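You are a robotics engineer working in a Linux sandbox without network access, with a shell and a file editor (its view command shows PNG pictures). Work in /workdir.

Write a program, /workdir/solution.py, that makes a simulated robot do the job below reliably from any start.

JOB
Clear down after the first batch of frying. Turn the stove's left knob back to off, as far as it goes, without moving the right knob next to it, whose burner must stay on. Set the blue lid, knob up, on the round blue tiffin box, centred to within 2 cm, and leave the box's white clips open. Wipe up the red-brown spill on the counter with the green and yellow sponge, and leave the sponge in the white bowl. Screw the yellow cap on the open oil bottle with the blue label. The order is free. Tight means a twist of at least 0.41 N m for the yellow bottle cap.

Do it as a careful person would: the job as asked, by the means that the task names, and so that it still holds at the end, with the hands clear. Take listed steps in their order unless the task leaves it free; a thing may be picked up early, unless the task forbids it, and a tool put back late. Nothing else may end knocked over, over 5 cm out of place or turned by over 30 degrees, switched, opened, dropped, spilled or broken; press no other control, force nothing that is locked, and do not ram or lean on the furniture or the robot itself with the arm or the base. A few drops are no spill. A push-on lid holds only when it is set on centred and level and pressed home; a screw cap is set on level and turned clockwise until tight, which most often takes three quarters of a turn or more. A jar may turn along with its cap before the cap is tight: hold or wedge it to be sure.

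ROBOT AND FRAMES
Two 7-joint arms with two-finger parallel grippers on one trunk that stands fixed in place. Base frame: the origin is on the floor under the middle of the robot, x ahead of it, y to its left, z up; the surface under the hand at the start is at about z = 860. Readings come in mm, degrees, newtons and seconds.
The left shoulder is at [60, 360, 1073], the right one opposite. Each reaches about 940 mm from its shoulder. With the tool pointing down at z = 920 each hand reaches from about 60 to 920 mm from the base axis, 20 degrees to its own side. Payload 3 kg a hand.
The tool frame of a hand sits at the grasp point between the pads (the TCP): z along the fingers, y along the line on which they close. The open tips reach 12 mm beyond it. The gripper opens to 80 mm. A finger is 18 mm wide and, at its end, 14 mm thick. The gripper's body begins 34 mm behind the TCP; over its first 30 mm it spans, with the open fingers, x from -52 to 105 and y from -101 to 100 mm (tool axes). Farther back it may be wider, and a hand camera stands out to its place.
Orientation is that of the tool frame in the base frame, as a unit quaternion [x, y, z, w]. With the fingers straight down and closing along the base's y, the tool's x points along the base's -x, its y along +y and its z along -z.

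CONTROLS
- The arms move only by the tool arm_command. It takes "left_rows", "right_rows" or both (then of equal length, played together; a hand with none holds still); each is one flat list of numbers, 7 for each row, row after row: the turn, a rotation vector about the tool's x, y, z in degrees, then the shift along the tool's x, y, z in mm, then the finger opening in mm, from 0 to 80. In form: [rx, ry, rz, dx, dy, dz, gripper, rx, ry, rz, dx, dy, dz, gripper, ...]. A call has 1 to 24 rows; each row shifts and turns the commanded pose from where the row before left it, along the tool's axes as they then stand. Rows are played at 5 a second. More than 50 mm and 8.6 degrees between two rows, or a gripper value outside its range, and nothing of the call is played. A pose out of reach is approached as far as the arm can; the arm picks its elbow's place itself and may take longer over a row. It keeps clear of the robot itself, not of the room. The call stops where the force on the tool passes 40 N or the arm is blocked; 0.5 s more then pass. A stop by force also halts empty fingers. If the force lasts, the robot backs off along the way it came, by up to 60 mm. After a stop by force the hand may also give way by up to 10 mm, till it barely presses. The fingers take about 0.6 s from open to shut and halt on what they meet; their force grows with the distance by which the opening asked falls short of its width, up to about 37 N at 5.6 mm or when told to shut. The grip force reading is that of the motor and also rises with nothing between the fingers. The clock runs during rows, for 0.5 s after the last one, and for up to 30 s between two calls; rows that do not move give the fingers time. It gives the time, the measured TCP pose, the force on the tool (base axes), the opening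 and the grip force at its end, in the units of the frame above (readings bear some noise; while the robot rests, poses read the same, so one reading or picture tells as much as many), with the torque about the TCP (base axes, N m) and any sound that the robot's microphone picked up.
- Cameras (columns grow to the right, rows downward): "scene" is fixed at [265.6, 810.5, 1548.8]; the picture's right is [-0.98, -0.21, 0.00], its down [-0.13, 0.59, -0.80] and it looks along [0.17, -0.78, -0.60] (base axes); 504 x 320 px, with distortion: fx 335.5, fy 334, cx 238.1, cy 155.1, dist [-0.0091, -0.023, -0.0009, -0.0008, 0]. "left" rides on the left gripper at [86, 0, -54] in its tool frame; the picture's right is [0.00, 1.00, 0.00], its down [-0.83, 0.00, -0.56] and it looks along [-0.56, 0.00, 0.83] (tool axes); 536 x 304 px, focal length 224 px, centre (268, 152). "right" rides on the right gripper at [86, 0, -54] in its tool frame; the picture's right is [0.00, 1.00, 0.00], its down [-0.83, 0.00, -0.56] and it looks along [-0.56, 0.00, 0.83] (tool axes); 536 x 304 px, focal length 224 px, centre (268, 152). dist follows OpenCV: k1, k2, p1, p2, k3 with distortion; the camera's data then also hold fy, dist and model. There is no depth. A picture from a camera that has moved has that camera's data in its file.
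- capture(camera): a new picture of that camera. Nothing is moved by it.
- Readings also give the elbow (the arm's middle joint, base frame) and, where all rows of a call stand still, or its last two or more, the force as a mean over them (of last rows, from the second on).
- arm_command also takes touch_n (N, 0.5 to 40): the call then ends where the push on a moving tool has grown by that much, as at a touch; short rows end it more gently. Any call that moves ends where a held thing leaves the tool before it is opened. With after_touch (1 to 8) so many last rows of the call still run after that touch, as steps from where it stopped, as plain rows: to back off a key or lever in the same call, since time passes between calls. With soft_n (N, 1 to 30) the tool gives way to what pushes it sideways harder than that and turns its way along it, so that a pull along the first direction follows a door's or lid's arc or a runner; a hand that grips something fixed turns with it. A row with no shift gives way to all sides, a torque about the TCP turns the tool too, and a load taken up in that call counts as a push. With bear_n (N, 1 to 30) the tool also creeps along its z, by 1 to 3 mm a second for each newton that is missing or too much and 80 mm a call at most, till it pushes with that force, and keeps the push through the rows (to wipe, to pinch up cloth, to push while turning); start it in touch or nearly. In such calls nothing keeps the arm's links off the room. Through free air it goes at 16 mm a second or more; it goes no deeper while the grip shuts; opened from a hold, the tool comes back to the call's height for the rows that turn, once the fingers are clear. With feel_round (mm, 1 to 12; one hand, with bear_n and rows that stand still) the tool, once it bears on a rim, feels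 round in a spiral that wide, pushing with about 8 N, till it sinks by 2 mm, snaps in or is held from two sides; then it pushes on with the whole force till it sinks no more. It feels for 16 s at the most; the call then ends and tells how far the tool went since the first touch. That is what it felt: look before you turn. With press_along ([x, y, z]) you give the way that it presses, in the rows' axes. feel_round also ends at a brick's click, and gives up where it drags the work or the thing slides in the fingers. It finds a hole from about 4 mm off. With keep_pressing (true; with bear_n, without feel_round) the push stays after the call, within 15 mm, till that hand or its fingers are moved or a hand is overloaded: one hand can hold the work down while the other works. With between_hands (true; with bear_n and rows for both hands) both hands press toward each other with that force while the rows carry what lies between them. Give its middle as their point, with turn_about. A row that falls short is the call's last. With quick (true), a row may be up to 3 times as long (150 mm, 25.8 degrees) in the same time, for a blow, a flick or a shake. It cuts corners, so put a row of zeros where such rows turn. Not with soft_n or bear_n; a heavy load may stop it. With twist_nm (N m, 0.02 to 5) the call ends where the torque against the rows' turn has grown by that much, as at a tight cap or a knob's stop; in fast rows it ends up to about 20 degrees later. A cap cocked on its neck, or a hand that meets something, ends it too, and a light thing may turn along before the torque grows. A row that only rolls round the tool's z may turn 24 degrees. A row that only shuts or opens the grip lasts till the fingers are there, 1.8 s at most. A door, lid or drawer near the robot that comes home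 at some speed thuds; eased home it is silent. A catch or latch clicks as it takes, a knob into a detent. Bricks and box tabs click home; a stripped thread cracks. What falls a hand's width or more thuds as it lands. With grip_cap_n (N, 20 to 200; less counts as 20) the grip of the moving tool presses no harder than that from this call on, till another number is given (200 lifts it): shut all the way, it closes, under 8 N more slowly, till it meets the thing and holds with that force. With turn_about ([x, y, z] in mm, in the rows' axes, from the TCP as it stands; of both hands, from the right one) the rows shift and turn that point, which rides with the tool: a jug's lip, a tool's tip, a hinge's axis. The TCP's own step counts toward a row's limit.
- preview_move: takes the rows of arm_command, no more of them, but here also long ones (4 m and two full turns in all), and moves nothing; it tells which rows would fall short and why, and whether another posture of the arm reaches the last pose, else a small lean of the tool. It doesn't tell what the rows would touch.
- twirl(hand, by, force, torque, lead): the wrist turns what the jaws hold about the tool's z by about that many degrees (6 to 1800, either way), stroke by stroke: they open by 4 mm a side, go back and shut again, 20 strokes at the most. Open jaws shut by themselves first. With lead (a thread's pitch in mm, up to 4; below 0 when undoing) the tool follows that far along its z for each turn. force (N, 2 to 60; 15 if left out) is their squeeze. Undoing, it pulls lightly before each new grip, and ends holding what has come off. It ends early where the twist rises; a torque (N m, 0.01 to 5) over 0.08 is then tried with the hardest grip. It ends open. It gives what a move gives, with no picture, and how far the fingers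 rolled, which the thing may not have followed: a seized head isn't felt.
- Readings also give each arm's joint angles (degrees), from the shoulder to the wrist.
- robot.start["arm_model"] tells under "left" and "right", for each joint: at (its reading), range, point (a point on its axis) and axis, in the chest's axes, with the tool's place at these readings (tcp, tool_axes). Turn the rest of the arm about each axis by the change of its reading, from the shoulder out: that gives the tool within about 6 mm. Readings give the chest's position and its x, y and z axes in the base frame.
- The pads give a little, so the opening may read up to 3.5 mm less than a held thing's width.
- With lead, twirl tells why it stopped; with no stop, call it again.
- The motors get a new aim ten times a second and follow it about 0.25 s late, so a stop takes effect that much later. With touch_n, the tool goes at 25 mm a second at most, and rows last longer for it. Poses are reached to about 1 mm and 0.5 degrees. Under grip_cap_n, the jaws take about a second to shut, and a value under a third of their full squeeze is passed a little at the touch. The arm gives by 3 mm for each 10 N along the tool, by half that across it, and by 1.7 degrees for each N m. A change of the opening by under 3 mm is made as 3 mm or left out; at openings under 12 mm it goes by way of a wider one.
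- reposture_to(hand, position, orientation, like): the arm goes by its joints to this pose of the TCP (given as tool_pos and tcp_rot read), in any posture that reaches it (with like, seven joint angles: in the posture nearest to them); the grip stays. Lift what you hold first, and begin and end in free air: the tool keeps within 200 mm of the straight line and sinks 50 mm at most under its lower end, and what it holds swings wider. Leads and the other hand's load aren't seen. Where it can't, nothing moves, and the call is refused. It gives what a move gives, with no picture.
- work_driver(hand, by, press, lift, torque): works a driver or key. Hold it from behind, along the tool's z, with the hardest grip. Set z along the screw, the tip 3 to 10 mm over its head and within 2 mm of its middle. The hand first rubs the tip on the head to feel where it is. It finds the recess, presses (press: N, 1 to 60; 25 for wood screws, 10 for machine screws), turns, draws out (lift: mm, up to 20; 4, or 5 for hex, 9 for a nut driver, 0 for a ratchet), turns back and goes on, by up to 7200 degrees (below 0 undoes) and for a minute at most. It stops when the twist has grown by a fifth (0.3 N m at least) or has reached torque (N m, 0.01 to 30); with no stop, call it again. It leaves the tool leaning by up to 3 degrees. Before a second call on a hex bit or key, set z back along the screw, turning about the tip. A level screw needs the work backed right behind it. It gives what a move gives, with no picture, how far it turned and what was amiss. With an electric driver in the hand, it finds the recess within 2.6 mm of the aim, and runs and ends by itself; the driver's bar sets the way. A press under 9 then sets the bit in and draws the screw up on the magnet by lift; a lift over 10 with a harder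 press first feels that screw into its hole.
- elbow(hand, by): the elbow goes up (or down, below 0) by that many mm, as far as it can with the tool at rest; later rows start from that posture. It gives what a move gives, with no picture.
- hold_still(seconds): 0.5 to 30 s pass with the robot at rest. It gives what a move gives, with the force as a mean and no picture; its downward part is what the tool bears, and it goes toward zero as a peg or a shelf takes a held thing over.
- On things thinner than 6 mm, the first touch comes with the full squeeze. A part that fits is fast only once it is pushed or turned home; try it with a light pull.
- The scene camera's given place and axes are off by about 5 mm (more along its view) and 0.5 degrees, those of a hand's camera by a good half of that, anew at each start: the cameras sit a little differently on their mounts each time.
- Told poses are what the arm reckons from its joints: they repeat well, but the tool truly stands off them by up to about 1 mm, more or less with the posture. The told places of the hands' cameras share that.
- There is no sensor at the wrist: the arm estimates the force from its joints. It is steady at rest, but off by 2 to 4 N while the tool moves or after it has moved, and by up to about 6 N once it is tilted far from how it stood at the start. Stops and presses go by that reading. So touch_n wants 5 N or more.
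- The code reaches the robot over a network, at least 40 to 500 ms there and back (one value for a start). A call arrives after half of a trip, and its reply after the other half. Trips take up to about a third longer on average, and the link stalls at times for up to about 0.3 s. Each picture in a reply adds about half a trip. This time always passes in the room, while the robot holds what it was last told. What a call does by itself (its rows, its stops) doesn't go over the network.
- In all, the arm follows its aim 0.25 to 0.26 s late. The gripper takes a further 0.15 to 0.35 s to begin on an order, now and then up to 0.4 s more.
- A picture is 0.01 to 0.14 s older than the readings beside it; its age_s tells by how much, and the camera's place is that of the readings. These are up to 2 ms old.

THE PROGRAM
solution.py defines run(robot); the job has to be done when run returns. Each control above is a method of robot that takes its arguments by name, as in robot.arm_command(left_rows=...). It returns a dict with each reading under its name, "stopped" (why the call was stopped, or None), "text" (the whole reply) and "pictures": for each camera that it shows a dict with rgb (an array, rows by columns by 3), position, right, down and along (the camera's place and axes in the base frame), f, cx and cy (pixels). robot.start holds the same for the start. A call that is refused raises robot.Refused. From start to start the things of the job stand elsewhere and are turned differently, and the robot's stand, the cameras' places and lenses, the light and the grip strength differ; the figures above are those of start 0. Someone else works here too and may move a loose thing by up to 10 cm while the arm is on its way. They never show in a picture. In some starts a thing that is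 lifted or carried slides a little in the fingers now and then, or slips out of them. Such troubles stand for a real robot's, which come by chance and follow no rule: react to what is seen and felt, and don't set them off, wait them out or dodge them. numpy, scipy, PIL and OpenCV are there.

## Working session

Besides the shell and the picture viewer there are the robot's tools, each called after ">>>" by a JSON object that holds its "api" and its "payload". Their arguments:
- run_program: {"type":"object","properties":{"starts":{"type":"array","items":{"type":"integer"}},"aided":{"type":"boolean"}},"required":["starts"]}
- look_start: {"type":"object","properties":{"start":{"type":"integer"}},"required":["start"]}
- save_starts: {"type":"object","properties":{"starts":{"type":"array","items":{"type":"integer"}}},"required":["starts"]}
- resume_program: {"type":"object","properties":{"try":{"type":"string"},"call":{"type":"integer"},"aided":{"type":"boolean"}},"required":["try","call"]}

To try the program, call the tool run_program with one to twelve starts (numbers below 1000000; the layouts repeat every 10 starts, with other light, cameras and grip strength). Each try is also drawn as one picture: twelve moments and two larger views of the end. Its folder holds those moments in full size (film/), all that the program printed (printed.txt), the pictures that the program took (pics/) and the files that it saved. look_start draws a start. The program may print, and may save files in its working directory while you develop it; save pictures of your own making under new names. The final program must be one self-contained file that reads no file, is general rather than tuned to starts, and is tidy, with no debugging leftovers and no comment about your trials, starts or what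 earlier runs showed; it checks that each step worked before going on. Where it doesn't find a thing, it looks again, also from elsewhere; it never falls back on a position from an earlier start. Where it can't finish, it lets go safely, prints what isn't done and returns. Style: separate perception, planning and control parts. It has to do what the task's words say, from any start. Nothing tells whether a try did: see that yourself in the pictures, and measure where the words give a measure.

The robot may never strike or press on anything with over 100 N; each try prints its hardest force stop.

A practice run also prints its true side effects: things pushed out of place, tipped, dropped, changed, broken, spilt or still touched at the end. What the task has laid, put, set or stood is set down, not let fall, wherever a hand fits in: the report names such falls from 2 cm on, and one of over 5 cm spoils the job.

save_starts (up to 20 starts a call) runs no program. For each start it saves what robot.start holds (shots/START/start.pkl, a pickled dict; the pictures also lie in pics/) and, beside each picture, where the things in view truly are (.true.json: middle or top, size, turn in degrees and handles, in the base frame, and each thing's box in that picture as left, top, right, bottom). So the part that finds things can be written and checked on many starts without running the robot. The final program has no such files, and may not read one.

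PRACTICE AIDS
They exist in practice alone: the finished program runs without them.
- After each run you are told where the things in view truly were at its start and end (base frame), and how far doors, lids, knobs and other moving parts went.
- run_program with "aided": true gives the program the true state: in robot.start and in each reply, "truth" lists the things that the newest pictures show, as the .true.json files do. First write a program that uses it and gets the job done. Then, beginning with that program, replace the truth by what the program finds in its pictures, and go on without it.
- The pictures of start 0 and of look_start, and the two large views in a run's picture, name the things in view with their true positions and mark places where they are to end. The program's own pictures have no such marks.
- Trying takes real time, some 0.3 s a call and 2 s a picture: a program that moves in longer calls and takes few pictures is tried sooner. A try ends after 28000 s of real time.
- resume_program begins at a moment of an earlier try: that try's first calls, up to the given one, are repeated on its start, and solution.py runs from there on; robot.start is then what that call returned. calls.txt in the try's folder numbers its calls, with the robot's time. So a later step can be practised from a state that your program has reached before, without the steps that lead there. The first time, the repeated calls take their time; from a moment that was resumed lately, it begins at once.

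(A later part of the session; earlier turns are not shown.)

View /workdir/dev/b.png

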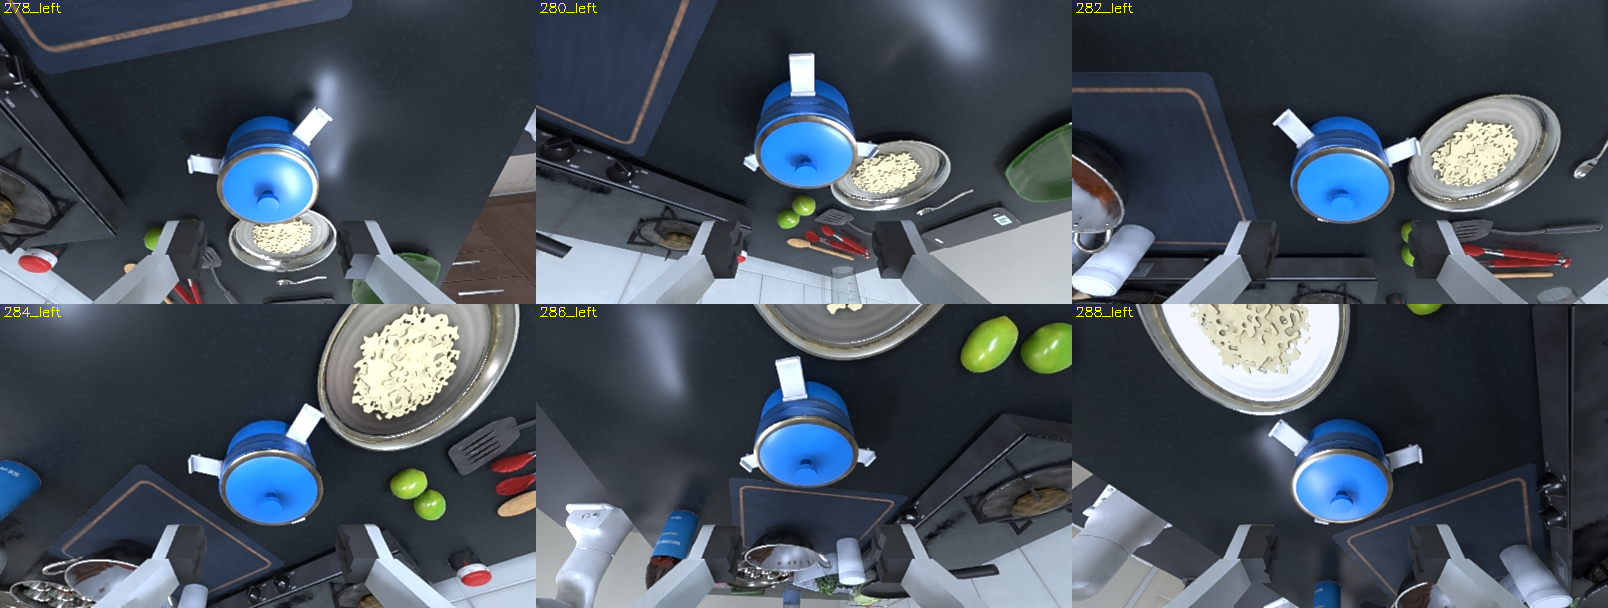

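View /workdir/dev/c.png

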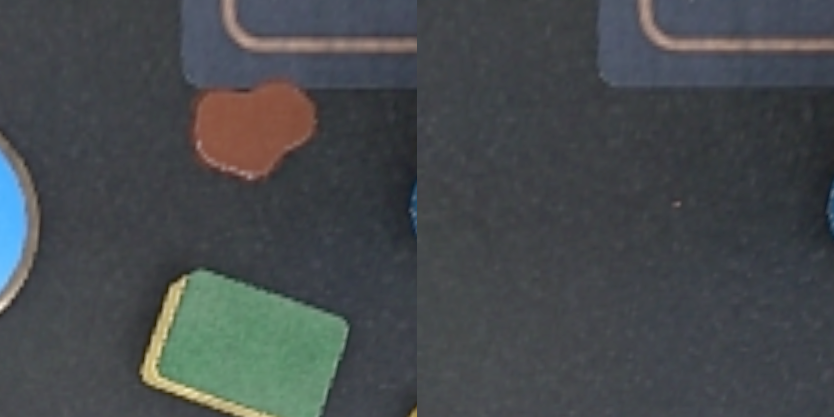

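```bash
cd /workdir && cat src/20_view.py src/22_fit.py
```

```text
# ======================================================================================
# Perception: one picture
# ======================================================================================

def colour_mask(rgb, colour):
    hue, saturation, value = cv2.split(cv2.cvtColor(rgb.astype(np.float32) / 255, cv2.COLOR_RGB2HSV))
    chroma = saturation * value
    dark = np.percentile(value, 25)

    def hued(low, high, least_saturation, least_chroma):
        return (wrap(hue - (low + high) / 2) ** 2 < ((high - low) / 2) ** 2) \
            & (saturation > least_saturation) & (chroma > least_chroma)

    if colour == "blue":  # Where it is overexposed, it turns a pale cyan.
        return hued(190, 232, 0.52, 0.10) | hued(190, 232, 0.3, 0.2) | hued(172, 196, 0.1, 0.1) & (value > 0.93)
    if colour == "yellow":
        return hued(34, 62, 0.4, 0.11) | hued(34, 62, 0.22, 0.2)
    if colour == "sponge":
        return hued(34, 66, 0.35, 0.10) | hued(104, 170, 0.25, 0.045)
    if colour == "brown":
        return hued(6, 26, 0.33, 0.09)
    if colour == "white":
        return (saturation < 0.24) & (value > min(2.4 * dark, 0.42))
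    bare = (value < 2.4 * dark) & ((saturation < 0.3) | hued(200, 240, 0, 0) & (saturation < 0.52))
    # Glare fades into the dark counter without an edge.
    smooth, count = ndimage.label(ndimage.gaussian_gradient_magnitude(np.log(value + 0.1), 1.2) < 0.045)
    mostly_bare = np.r_[False, ndimage.mean(bare, smooth, range(1, count + 1)) > 0.6]
    return bare | mostly_bare[smooth] & (saturation < 0.3)


def remounted(camera, mount):
    """The camera's true pose: the told one, shifted and turned (degrees) in its own axes."""
    return Pose(camera.p + camera.R @ mount[:3], camera.R @ Rotation.from_rotvec(mount[3:], degrees=True).as_matrix())


def sample(image, pixels):
    return ndimage.map_coordinates(image, [pixels[..., 1], pixels[..., 0]], order=1, cval=0.0)


class View:
    """A picture with its camera. The covers are convex sets of points that hide what lies behind them."""

    def __init__(self, picture, mount, covers=()):
        self.rgb = np.asarray(picture["rgb"], np.uint8)
        self.focal = np.array([picture["f"], picture.get("fy", picture["f"])])
        self.middle = np.array([picture["cx"], picture["cy"]]) - 0.5
        if picture.get("dist") is not None:
            lens = np.vstack([np.c_[np.diag(self.focal), self.middle], Z])
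            self.rgb = cv2.undistort(self.rgb, lens, np.array(picture["dist"]))
        axes = np.column_stack([picture[k] for k in ("right", "down", "along")])
        self.told = Pose(np.array(picture["position"], float), Rotation.from_matrix(axes).as_matrix())
        self.camera = remounted(self.told, mount)
        self.masks = {}
        hidden = np.zeros(self.rgb.shape[:2], bool)
        for cover in covers:
            hidden |= self.silhouette(cover)
        self.open = ndimage.binary_erosion(~hidden, iterations=3).astype(np.float32)

    def project(self, points, camera=None):
        camera = camera or self.camera
        local = (points - camera.p) @ camera.R
        return self.middle + self.focal * local[..., :2] / np.maximum(local[..., 2:], 5.0)

    def on_level(self, pixel, z):
        """The point of that height that the pixel shows; None if its ray does not go down to it."""
        ray = self.camera.R @ np.r_[(pixel - self.middle) / self.focal, 1.0]
        return self.camera.p + ray * (z - self.camera.p[2]) / ray[2] if ray[2] < -0.15 else None

    def silhouette(self, points):
        image = np.zeros(self.rgb.shape[:2], np.uint8)
        hull = cv2.convexHull(np.clip(self.project(points), -4000, 4000).round().astype(np.int32))
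        return cv2.fillConvexPoly(image, hull, 1) > 0

    def mask(self, colour):
        """How much each pixel is of that colour, from 0 to 1."""
        if colour not in self.masks:
            mask = colour_mask(cv2.GaussianBlur(self.rgb, (0, 0), 0.6), colour).astype(np.float32)
            mask = cv2.morphologyEx(mask, cv2.MORPH_CLOSE, np.ones((3, 3)))
            self.masks[colour] = cv2.GaussianBlur(mask, (0, 0), 0.7)
        return self.masks[colour]

    def read(self, image, points):
        """The image's values where the points show, and whether they do show."""
        pixels = self.project(points)
        return sample(image, pixels), sample(self.open, pixels) > 0.99


# ======================================================================================
# Perception: things, found by laying their outlines on the edges of their colours
# ======================================================================================

Edges = namedtuple("Edges", "points pixels normals shown")
Sighting = namedtuple("Sighting", "thing support view edges")
Calibration = namedtuple("Calibration", "mount counter misfit")
OUTLINE_POINTS = 96
MOUNT_SPREAD = np.array([1.0, 1.0, 2.5, 0.12, 0.12, 0.12])


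def outline(view, thing):
    """Points of the thing, in its own axes, evenly spread round the edge of its coloured part."""
    points = SHAPES[thing.name].points
    if thing.name == "bottle":
        toward = view.camera.p[:2] - thing.p[:2]
        radius, (low, high) = points[0, 0], points[[0, -1], 2]
        half = np.degrees(np.arccos(min(1.0, radius / np.linalg.norm(toward))))
        arc = bearing(toward) - thing.yaw + np.linspace(-half, half, 25)
        loop = np.array([[*(radius * heading(a)), h] for h, way in ((low, arc), (high, arc[::-1])) for a in way])
    else:
        loop = points[cv2.convexHull(view.project(set_out(points, thing)).astype(np.float32), returnPoints=False)[:, 0]]
    if cv2.contourArea(view.project(set_out(loop, thing)).astype(np.float32), oriented=True) < 0:
        loop = loop[::-1]
    loop = np.vstack([loop, loop[:1]])
    length = np.r_[0, np.cumsum(np.linalg.norm(np.diff(view.project(set_out(loop, thing)), axis=0), axis=1))]
    steps = np.linspace(0, length[-1], OUTLINE_POINTS, endpoint=False)
    return np.column_stack([np.interp(steps, length, column) for column in loop.T])


def nearest_edges(view, thing, reach):
    """For each point of the outline that shows, the nearest place within reach where the colour ends."""
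    points = outline(view, thing)
    pixels = view.project(set_out(points, thing))
    along = np.roll(pixels, -1, 0) - np.roll(pixels, 1, 0)
    normals = np.c_[along[:, 1], -along[:, 0]] / (np.linalg.norm(along, axis=1)[:, None] + 1e-9)
    offsets = np.arange(-np.ceil(reach), np.ceil(reach) + 1)
    probes = pixels[:, None] + offsets[:, None] * normals[:, None]
    level, shows = sample(view.mask(SHAPES[thing.name].colour), probes) - 0.5, sample(view.open, probes) > 0.99
    ends = (level[:, :-1] > 0) & (level[:, 1:] <= 0) & shows[:, :-1] & shows[:, 1:]
    where = np.where(ends, offsets[:-1] + level[:, :-1] / np.maximum(level[:, :-1] - level[:, 1:], 1e-6), np.inf)
    where = where[np.arange(len(where)), np.abs(where).argmin(1)]
    found = np.isfinite(where)
    return Edges(points[found], pixels[found] + where[found, None] * normals[found], normals[found],
                 int((found | shows[:, len(offsets) // 2]).sum()))


def misses(view, thing, edges, camera=None):
    """How far, in pixels, each edge lies outside the thing's outline."""
    return ((edges.pixels - view.project(set_out(edges.points, thing), camera)) * edges.normals).sum(1)


def apparent_radius(view, thing):
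    return np.sqrt(cv2.contourArea(view.project(set_out(outline(view, thing), thing)).astype(np.float32)) / np.pi)


def filling(view, thing):
    """How well the thing's colour fills its outline; it is over 1 for a thing that shows as it should."""
    inside = np.zeros(view.open.shape, np.uint8)
    cv2.fillPoly(inside, [view.project(set_out(outline(view, thing), thing)).round().astype(np.int32)], 1)
    shape, inside = SHAPES[thing.name], inside * view.open
    return (view.mask(shape.colour) * inside).sum() / (shape.fill * (inside.sum() + 1))


def fit(view, thing, any_height=False, least_shown=0.45):
    """Moves a guess until its outline lies on the edges in the picture; None if it does not fit.
    A guess that leans may do so at any height and slant."""
    leans = thing.lean.any()
    free = np.eye(6)[[True, True, any_height or leans, thing.name == "sponge", leans, leans]]

    def moved(step):
        change = step[1:] @ free
        return Thing(thing.name, thing.p + change[:3], thing.yaw + change[3], thing.lean + change[4:])

    def cost(step):
        bleed = 0.9 + 0.9 * np.tanh(step[0])
        return np.r_[misses(view, moved(step), edges) - bleed, 2 * step[0], 0.02 * step[1:]]

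    size = apparent_radius(view, thing)
    if not 3 < size < 400:
        return None
    for share in (0.5, 0.3, 0.15, 0.06):
        reach = max(3.5, share * size)
        edges = nearest_edges(view, thing, reach)
        if len(edges.points) < 16:
            return None
        solved = least_squares(cost, np.zeros(1 + len(free)), loss="cauchy", f_scale=reach / 3, ftol=1e-4)
        thing = moved(solved.x)
    close = (np.abs(solved.fun[:len(edges.points)]) < 1.0 + 0.03 * size).sum()
    if edges.shown < least_shown * OUTLINE_POINTS or close < 0.65 * edges.shown or filling(view, thing) < 1:
        return None
    return Sighting(thing, close / OUTLINE_POINTS, view, edges)


def patches(view, colour):
    """The middle and radius of each patch of that colour, and of each round swelling in one."""
    mask = (view.mask(colour) * view.open > 0.5).astype(np.uint8)
    for left, top, width, height, area in cv2.connectedComponentsWithStats(mask)[2][1:]:
        if area > 30:
            yield np.array([left + width / 2, top + height / 2]), max(width, height) / 2
    depth = cv2.distanceTransform(mask, cv2.DIST_L2, 5)
    labels, count = ndimage.label((depth == ndimage.maximum_filter(depth, 25)) & (depth > 6))
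    for row, column in ndimage.maximum_position(depth, labels, range(1, count + 1)):
        yield np.array([column, row], float), depth[row, column]


def guesses(view, name, z):
    """Where a thing standing at that height might be."""
    shape, places = SHAPES[name], []
    for pixel, radius in patches(view, shape.colour):
        middle = view.on_level(pixel, z + shape.points[:, 2].mean())
        if middle is None or any(distance(middle, place) < 8 for place in places):
            continue
        guess = Thing(name, at(middle, z), 0.0)
        if 0.5 < radius / (apparent_radius(view, guess) + 1e-6) < 2.6:
            places.append(middle)
            yield from (guess._replace(yaw=yaw) for yaw in ((0, 45, 90, 135) if name == "sponge" else (0,)))


def is_credible(view, thing):
    """The cap stands on the bare counter, unlike a cup of spice; the bowl is evenly bright, unlike a steel dish."""
    if thing.name == "cap":
        bare, shows = view.read(view.mask("bare"), set_out(rings((radius_of("cap") + 22, 0)), thing))
        return bare[shows].sum() > 0.68 * shows.sum()
    if thing.name == "bowl":
        inside = view.silhouette(set_out(SHAPES["bowl"].points * (0.9, 0.9, 1), thing)) & (view.open > 0.5)
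        dim, bright = np.percentile(view.rgb.max(-1)[inside], (15, 85)) if inside.any() else (0, 1)
        return dim > 0.62 * bright
    return True


def find(views, name, z, expected=None, **options):
    """The sightings of a thing that stands at height z. One that is expected is sought near its place only."""
    sightings = []
    for view in views:
        for guess in itertools.chain(guesses(view, name, z), [expected] if expected else []):
            if not expected or distance(guess.p[:2], expected.p[:2]) < 220:
                sightings.append(fit(view, guess, **options))
    return [seen for seen in sightings
            if seen and (expected or seen.support > 0.55) and is_credible(seen.view, seen.thing)]


def best_of(sightings):
    return max(sightings, key=lambda sighting: sighting.support, default=None)


def is_alike(thing, other):
    """Whether two estimates of a thing agree, but for small errors."""
    return distance(thing.p, other.p) < 12 and distance(thing.lean, other.lean) < 8 \
        and (thing.name != "sponge" or abs(wrap(thing.yaw - other.yaw, 180)) < 10)


def find_leaning_lid(views, box):
    """The lid where it has come to rest aslant on or against the box; None unless several views agree on that."""
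    fits = [fit(view, guess._replace(lean=slant * heading(bearing(guess.p - box.p) + 90)))
            for view in views for guess in guesses(view, "lid", box.p[2] + 50) for slant in (-25, 20, 45, 70)
            if distance(guess.p, box.p) < 250]
    fits = list(filter(None, fits))
    groups = [{seen.view: seen for seen in fits if is_alike(seen.thing, first.thing)}.values() for first in fits]
    best = max(groups, key=lambda group: sum(seen.support ** 2 for seen in group), default=[])
    if len(best) < 2:
        return None
    p, lean = (np.median([getattr(seen.thing, field) for seen in best], axis=0) for field in ("p", "lean"))
    return Thing("lid", p, 0.0, lean) if np.linalg.norm(lean) > 6 else None


def clip_bearing(views, box):
    """How the box is turned, told by its white clips."""
    clip = np.array([[out, across, 48] for out in (92, 100, 108, 116) for across in (-12, -6, 0, 6, 12)])
    points = np.array([set_out(clip, box._replace(yaw=yaw)) for yaw in range(360)])
    whiteness = np.zeros(360)
    for view in views:
        beside = view.mask("white") * view.open * ~view.silhouette(set_out(SHAPES["box"].points, box))
        white = view.read(beside, points)[0].mean(1)
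        whiteness += white - np.maximum(np.roll(white, 20), np.roll(white, -20)).clip(0, white)
    return float(ndimage.gaussian_filter1d(sum(np.roll(whiteness, -turned) for turned in CLIPS), 1.0, mode="wrap").argmax())


def clip_whiteness(views, box, towards):
    """How white the views from that side are where a clip would be, for each direction (rows) and slant (columns)."""
    plates = np.array([[[(CLIP_HINGE[0] + slack + along * out, across, CLIP_HINGE[1] + along * up)
                         for along in (24, 34, 44) for across in (-8, 0, 8)]
                        for slack in range(-6, 7, 3)] for out, up in map(heading, CLIP_SLANTS)])
    points = np.array([set_out(plates, box._replace(yaw=toward)) for toward in towards])
    white, shown = np.zeros((2, *points.shape[:3]))
    for view in views:
        if (view.camera.p - box.p)[:2] @ heading(towards.mean()) > 0:
            level, shows = view.read(view.mask("white"), points)
            white += (level * shows).sum(-1)
            shown += shows.sum(-1)
    return (white / (shown + 1)).max(-1)


def raised_clips(views, box):
    """The directions of the clips that show standing up rather than lying open."""
    raised = []
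    for towards in box.yaw + CLIPS[:, None] + np.arange(-14, 15, 2):
        white = clip_whiteness(views, box, towards)
        if white[:, CLIP_SLANTS > 5].max() > white[:, CLIP_SLANTS < -5].max() + 0.08:
            raised.append(towards[white.max(1).argmax()])
    return raised


def fit_mount(sightings, counter):
    """A camera's error on its mount, and the counter's height, from sightings of one thing from several sides."""
    first = sightings[0].thing

    def residuals(v):
        thing = first._replace(p=first.p + v[6:9])
        return [misses(s.view, thing, s.edges, remounted(s.view.told, v[:6])) - v[9] for s in sightings]

    def cost(v):
        return np.concatenate([*residuals(v), v[:6] / MOUNT_SPREAD, [(first.p[2] + v[8] - counter) / 2, v[9]]])

    v = least_squares(cost, np.zeros(10), loss="soft_l1", f_scale=2.0).x
    return Calibration(v[:6], first.p[2] + v[8], max(np.median(np.abs(r)) for r in residuals(v)))


def calibrate(sightings, counter):
    """Like fit_mount, but one sighting may be left out. None if they do not agree, as when the thing was moved."""
    if len(sightings) < 5:
        return None
    best = fit_mount(sightings, counter)
    if best.misfit > 0.55 and len(sightings) > 5:
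        best = min((fit_mount(some, counter) for some in itertools.combinations(sightings, len(sightings) - 1)),
                   key=lambda calibration: calibration.misfit)
    return best if best.misfit < 0.8 else None
```

```bash
cd /workdir && cat src/24_counter.py src/26_stove.py src/30_model.py
```

```text
# ======================================================================================
# Perception: the counter, seen as level maps
# ======================================================================================

class Chart:
    """A level grid of cells over a part of the counter."""

    def __init__(self, low, high, cell):
        self.low, self.cell = np.array(low, float), cell
        self.xy = np.stack(np.meshgrid(*[np.arange(a, b, cell) for a, b in zip(low, high)], indexing="ij"), -1)

    def points(self, z):
        return np.dstack([self.xy, np.full(self.xy.shape[:2], z)])

    def near(self, xy, radius):
        return np.linalg.norm(self.xy - xy[:2], axis=-1) < radius

    def lookup(self, values, xy):
        return ndimage.map_coordinates(values, ((np.atleast_2d(xy)[:, :2] - self.low) / self.cell).T,
                                       order=1, mode="nearest")

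    def room(self, taken):
        """Each cell's distance to the nearest taken cell."""
        return ndimage.distance_transform_edt(~taken) * self.cell if taken.any() else np.full(taken.shape, 1e3)


WORKSPACE = Chart((120, -650), (1000, 700), 3.0)
REACH = 920.0


def behind(view, things, points):
    """Which of the points lie in line with one of the things."""
    hidden = np.zeros(view.open.shape, bool)
    for hull in itertools.chain(*map(hulls, things)):
        hidden |= view.silhouette(hull)
    return view.read(ndimage.binary_dilation(hidden, iterations=3) * 1.0, points)[0] > 0


def votes(views, colour, z, things=()):
    """For each cell at that height: how many views show it in that colour, and how many show it at all."""
    agree, show = np.zeros((2, *WORKSPACE.xy.shape[:2]))
    for view in views:
        level, shows = view.read(view.mask(colour), WORKSPACE.points(z))
        shows &= ~behind(view, things, WORKSPACE.points(z))
        agree += shows & (level > 0.5)
        show += shows
    return agree, show


def other_things(views, z, things, least_area=0.0):
    """The cells at that height that no view sees through to the bare counter, the things of the job apart."""
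    bare, show = votes(views, "bare", z, things)
    taken = ndimage.binary_opening(ndimage.binary_closing((bare == 0) & (show > 0), iterations=2), iterations=2)
    labels = ndimage.label(taken)[0]
    return taken & (np.bincount(labels.ravel())[labels] * WORKSPACE.cell ** 2 > least_area)


def front_edge(views, counter):
    """How far ahead the bare counter begins."""
    bare, show = votes(views, "bare", counter)
    is_counter = bare.sum(1) > 0.7 * show.sum(1)
    return WORKSPACE.xy[np.argmax(ndimage.binary_opening(is_counter, iterations=3)), 0, 0]


def find_spill(views, counter, things):
    """The middle of the red-brown patch that lies flat on the bare counter, within reach; None if none shows."""
    brown, show = votes(views, "brown", counter, things)
    bare = votes(views, "bare", counter, things)[0]
    flat = (brown == show) & (show > 0) & WORKSPACE.near(np.zeros(2), REACH)
    labels, count = ndimage.label(ndimage.binary_opening(flat, iterations=3))
    best, best_score = None, 0.0
    for label in range(1, count + 1):
        patch = labels == label
        away = WORKSPACE.room(patch)
        border = (away > 9) & (away < 24) & (show > 0)
        score = bare[border].sum() / (show[border].sum() + 1)
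        if 700 < patch.sum() * WORKSPACE.cell ** 2 < 20000 and score > max(best_score, 0.78):
            best, best_score = WORKSPACE.xy[patch].mean(0), score
    return best


def find_stains(views, centre, counter, things):
    """The places round the centre that are redder than the counter; None if the views show too little of it."""
    chart = Chart(centre - 225, centre + 225, 1.5)
    points, inner = chart.points(counter), chart.near(centre, 115)
    red, shown, stained = np.zeros((3, *points.shape[:2]), bool)
    for view in views:
        rgb = cv2.GaussianBlur(view.rgb.astype(np.float32), (0, 0), 0.9)
        redness, shows = view.read((rgb[..., 0] - rgb[..., 1]) / (rgb[..., 1] + 15), points)
        shows &= chart.near(centre, 220) & ~behind(view, things, points)
        if (shows & inner).sum() > 1000:
            red |= shows & (redness > np.median(redness[shows & inner]) + 0.17)
            shown |= shows
    labels, count = ndimage.label(red, np.ones((3, 3)))
    out_of_sight = ndimage.binary_dilation(~shown, iterations=3) & ~inner
    for label in range(1, count + 1):
        patch = labels == label
        # Patterns and other things run on out of sight; a stain, even a long trickle, has an end.
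        if (patch & inner).sum() > 3 and not (patch & out_of_sight).any():
            stained |= patch
    return chart.xy[stained] if shown[chart.near(centre, 60)].mean() > 0.7 else None


def lies_in_bowl(view, bowl):
    """Whether a view from above shows the sponge, and shows it within the bowl's rim."""
    sponge = view.mask("sponge") * view.open
    rim, round_rim = (view.silhouette(set_out(rings((radius, height_of("bowl"))), bowl)) for radius in (75, 100))
    return sponge[rim].mean() > 0.12 and sponge[round_rim & ~rim].sum() < 0.1 * sponge[rim].sum()


# ======================================================================================
# Perception: the stove's knobs, which sit on an upright panel that faces the robot
# ======================================================================================

KNOB_SPACING = 90.0
BAR_STANDOFF = 25.0
BAR_AT_OFF = 120.0
# The white lettering and dots round a knob: to the right, up, width and height.
KNOB_MARKS = [(-30.5, 16.5, 11, 4.5), (-30.5, -16.5, 12, 4.5), (26.5, -19, 11, 4),
              (-20, 11.5, 2.5, 2.5), (-20, -11.5, 2.5, 2.5), (15, -18, 2.5, 2.5)]
PANEL_LEFT, PANEL_RIGHT, PANEL_HALF_HEIGHT = -48.0, 132.0, 23.0


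def panel_pattern(cell):
    """How the panel looks round its two knobs."""
    fine = 0.25
    right, up = np.meshgrid(np.arange(PANEL_LEFT, PANEL_RIGHT, fine),
                            np.arange(PANEL_HALF_HEIGHT, -PANEL_HALF_HEIGHT, -fine))
    pattern = np.zeros(right.shape, np.float32)
    for knob in (0, KNOB_SPACING):
        pattern[np.hypot(right - knob, up) < 20] = -0.35
        for r, u, width, height in KNOB_MARKS:
            pattern[(np.abs(right - knob - r) < width / 2) & (np.abs(up - u) < height / 2)] = 1.0
    return cv2.GaussianBlur(pattern, (0, 0), cell / fine * 0.8)[::int(cell / fine), ::int(cell / fine)]


def log_brightness(view):
    return np.log(view.rgb.astype(np.float32).mean(-1) + 12)


def match_panel(views, low, high, cell, depth_step):
    """The place within a box for the left knob's foot at which the views best show the panel, and how well."""
    pattern = panel_pattern(cell)
    y, z = np.meshgrid(np.arange(high[1] - PANEL_LEFT, low[1] - PANEL_RIGHT, -cell),
                       np.arange(high[2] + PANEL_HALF_HEIGHT, low[2] - PANEL_HALF_HEIGHT, -cell))
    images = [log_brightness(view) for view in views]
    best = (-1.0, None)
    for x in np.arange(low[0], high[0], depth_step):
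        score = 0.0
        for view, image in zip(views, images):
            level, shows = view.read(image, np.dstack([np.full(y.shape, x), y, z]))
            whole = cv2.matchTemplate(shows.astype(np.float32), np.ones_like(pattern), cv2.TM_CCORR) > 0.97 * pattern.size
            score = score + whole * cv2.matchTemplate(level.astype(np.float32), pattern, cv2.TM_CCOEFF_NORMED)
        row, column = np.unravel_index(np.argmax(score), score.shape)
        if score[row, column] / len(views) > best[0]:
            best = (score[row, column] / len(views), np.array([x, high[1] - column * cell, high[2] - row * cell]))
    return best


def find_left_knob(views, counter, expected=None):
    """Where the left knob's axis meets the panel; None if the views do not show both knobs."""
    if expected is None:
        expected = match_panel(views, (650, -400, counter + 20), (1100, 500, counter + 110), 2.0, 5.0)[1]
    score, knob = match_panel(views, expected - (12, 8, 8), expected + (12, 8, 8), 0.5, 1.0)
    return knob if score > 0.45 else None


def bar_angle(view, knob):
    """How far the knob's bar is turned clockwise from upright."""
    angles = np.arange(-45, 135, 1.5)
    along, across = np.meshgrid(np.arange(-13, 13.1, 1.0), np.arange(-6, 6.1, 0.5))
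    image, strength = log_brightness(view), []
    for angle in angles:
        points = np.dstack([np.full(along.shape, -BAR_STANDOFF), across, along]) @ turn(X, angle).T + knob
        strength.append((np.diff(np.median(view.read(image, points)[0], axis=1)) ** 2).sum())
    return float(angles[np.argmax(ndimage.gaussian_filter1d(strength, 1.5, mode="wrap"))])


# ======================================================================================
# Planning: the robot's body and what it has to keep clear of
# ======================================================================================

def specks(points):
    """The points as balls (x, y, z, radius) of no size."""
    return np.c_[points, np.zeros(len(points))]


LEFT_HAND = np.vstack([
    specks(box_points((-20, 20), (-101, 101), (-100, -34))),
    specks(box_points((-52, -30), (-20, 20), (-84, -44))),
    [[92, 0, -66, 20], [65, 0, -78, 9], [45, 0, -88, 9]],
    [[0, 68, -126, 25], [0, -95, -113, 13], [0, -68, -118, 12]],
    [[32 * np.cos(a), 32 * np.sin(a), -116, 13] for a in np.arange(0, 6.2, 0.52)],
    [[0, 0, -z, 46] for z in (150, 175, 200, 225, 250)],
])


def finger_balls(gap):
    one = [[x, gap / 2 + y, z, 7] for x in (-3, 3) for y, z in ((7, 5), (8, -6), (14, -17), (19, -28))]
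    return np.vstack([one, np.multiply(one, [1, -1, 1, 1])])


def finger_hulls(gap):
    one = np.array([[x, gap / 2 + y, z] for x in (-10, 10) for y, z in ((0, 13), (15, 13), (5, -34), (30, -34))])
    return [one, one * [1, -1, 1]]


def placed(balls, pose):
    return np.c_[balls[:, :3] @ pose.R.T + pose.p, balls[:, 3]]


class ArmModel:
    """Forward and inverse kinematics of one arm, and its shape as a set of balls."""

    def __init__(self, start, hand):
        model = start["arm_model"][hand]
        chest_axes = np.array(start["chest axes"])
        self.rest = np.array(model["at"])
        self.limits = np.array(model["range"])
        self.points = np.array(model["point"]) @ chest_axes + start["chest position"]
        self.axes = np.array([unit(a) for a in np.array(model["axis"]) @ chest_axes])
        self.tool = Pose(np.array(model["tcp"]) @ chest_axes + start["chest position"],
                         Rotation.from_matrix((np.array(model["tool_axes"]) @ chest_axes).T).as_matrix())
        self.shoulder = self.points[0]
        self.side = np.sign(self.shoulder[1])  # The arms are mirror images; the left one's side is 1.
        self.hand = LEFT_HAND * (1, self.side, 1, 1)

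    def forward(self, q):
        steps = Rotation.from_rotvec(self.axes * np.radians(q - self.rest)[:, None]).as_matrix()
        R, t = np.eye(3), np.zeros(3)
        points, axes = np.empty((7, 3)), np.empty((7, 3))
        for i, step in enumerate(steps):
            points[i], axes[i] = R @ self.points[i] + t, R @ self.axes[i]
            t = t + R @ (self.points[i] - step @ self.points[i])
            R = R @ step
        return Pose(R @ self.tool.p + t, R @ self.tool.R), points, axes

    def follow(self, pose, q):
        """Joint angles for a pose, reached from q with the third joint kept; None if there are none."""
        q = np.array(q, float)
        low, high = self.limits[:, 0] + 5, self.limits[:, 1] - 5
        low[3] = 38.0
        last = np.inf
        for i in range(40):
            now, points, axes = self.forward(q)
            miss = np.r_[(pose.p - now.p) / 300, Rotation.from_matrix(pose.R @ now.R.T).as_rotvec()]
            size = np.abs(miss).max()
            if size < 1e-3:
                return q
            if i > 8 and size > 0.98 * last:
                break
            last = size
            J = np.vstack([np.cross(axes, now.p - points).T / 300, axes.T])
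            J[:, 2] = 0
            step = J.T @ np.linalg.solve(J @ J.T + 1e-4 * np.eye(6), miss)
            q = np.clip(q + np.degrees(step) * min(1, 0.5 / np.abs(step).max()), low, high)
        return None

    def posture(self, pose, swivel=0.0):
        """Joint angles for a pose with the elbow up; None if it is out of reach that way."""
        reach = pose.p - 200 * pose.R[:, 2] - self.shoulder
        q = np.array([-self.side * bearing(reach), 10.0, swivel, 110.0, 0.0, 70.0, 0.0])
        for _ in range(2):
            now = self.forward(q)[0]
            tip = Rotation.align_vectors([pose.R[:, 2]], [now.R[:, 2]])[0].as_matrix()
            roll = bearing((pose.R.T @ tip @ now.R)[:, 0])
            spin = np.sign(self.forward(q)[2][6] @ now.R[:, 2])
            middle = self.limits[6].mean()
            q[6] = middle + wrap(q[6] - spin * roll - middle)
            found = self.follow(pose, q)
            if found is not None:
                return found
            q[[1, 3, 5]] = 40.0, 70.0, 50.0
        return None

    def links(self, q):
        """The balls of the upper arm, forearm and wrist."""
        pose, points, axes = self.forward(q)
        elbow, wrist, outward = points[3], points[5], self.side * axes[5]
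        back = axes[4] * np.sign(axes[4] @ (elbow - wrist))
        balls = [[*(points[1] + t * (points[2] - points[1])), 68] for t in (0.3, 0.55, 0.8)]
        balls += [[*(elbow + t * axes[3]), 62] for t in (-50, 0, 50)]
        balls += [[*(wrist + b * back - s * outward), r] for b, s, r in (
            (330, 0, 62), (280, 0, 60), (230, 0, 60), (185, 45, 54), (140, 75, 38), (100, 85, 38), (55, 90, 42),
            (0, 78, 56), (0, 35, 52), (0, -12, 54))]
        balls.append([*((wrist + pose.p - 207 * pose.R[:, 2]) / 2), 48])
        return np.array(balls)

    def trace(self, poses, swivel):
        """Joint angles for each of several poses that follow one another; None if one is out of reach."""
        joints = [self.posture(poses[0], swivel)]
        for pose in poses[1:]:
            if joints[-1] is not None:
                joints.append(self.follow(pose, joints[-1]))
        return None if joints[-1] is None else joints


def post_clearance(balls, xy, radius, top):
    """Least distance between a set of balls, or each of several sets, and an upright cylinder."""
    out = np.sqrt((balls[..., 0] - xy[0]) ** 2 + (balls[..., 1] - xy[1]) ** 2) - radius
    up = balls[..., 2] - top
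    gap = np.where((out > 0) & (up > 0), np.sqrt(out ** 2 + up ** 2), np.maximum(out, up))
    return (gap - balls[..., 3]).min(-1)
```

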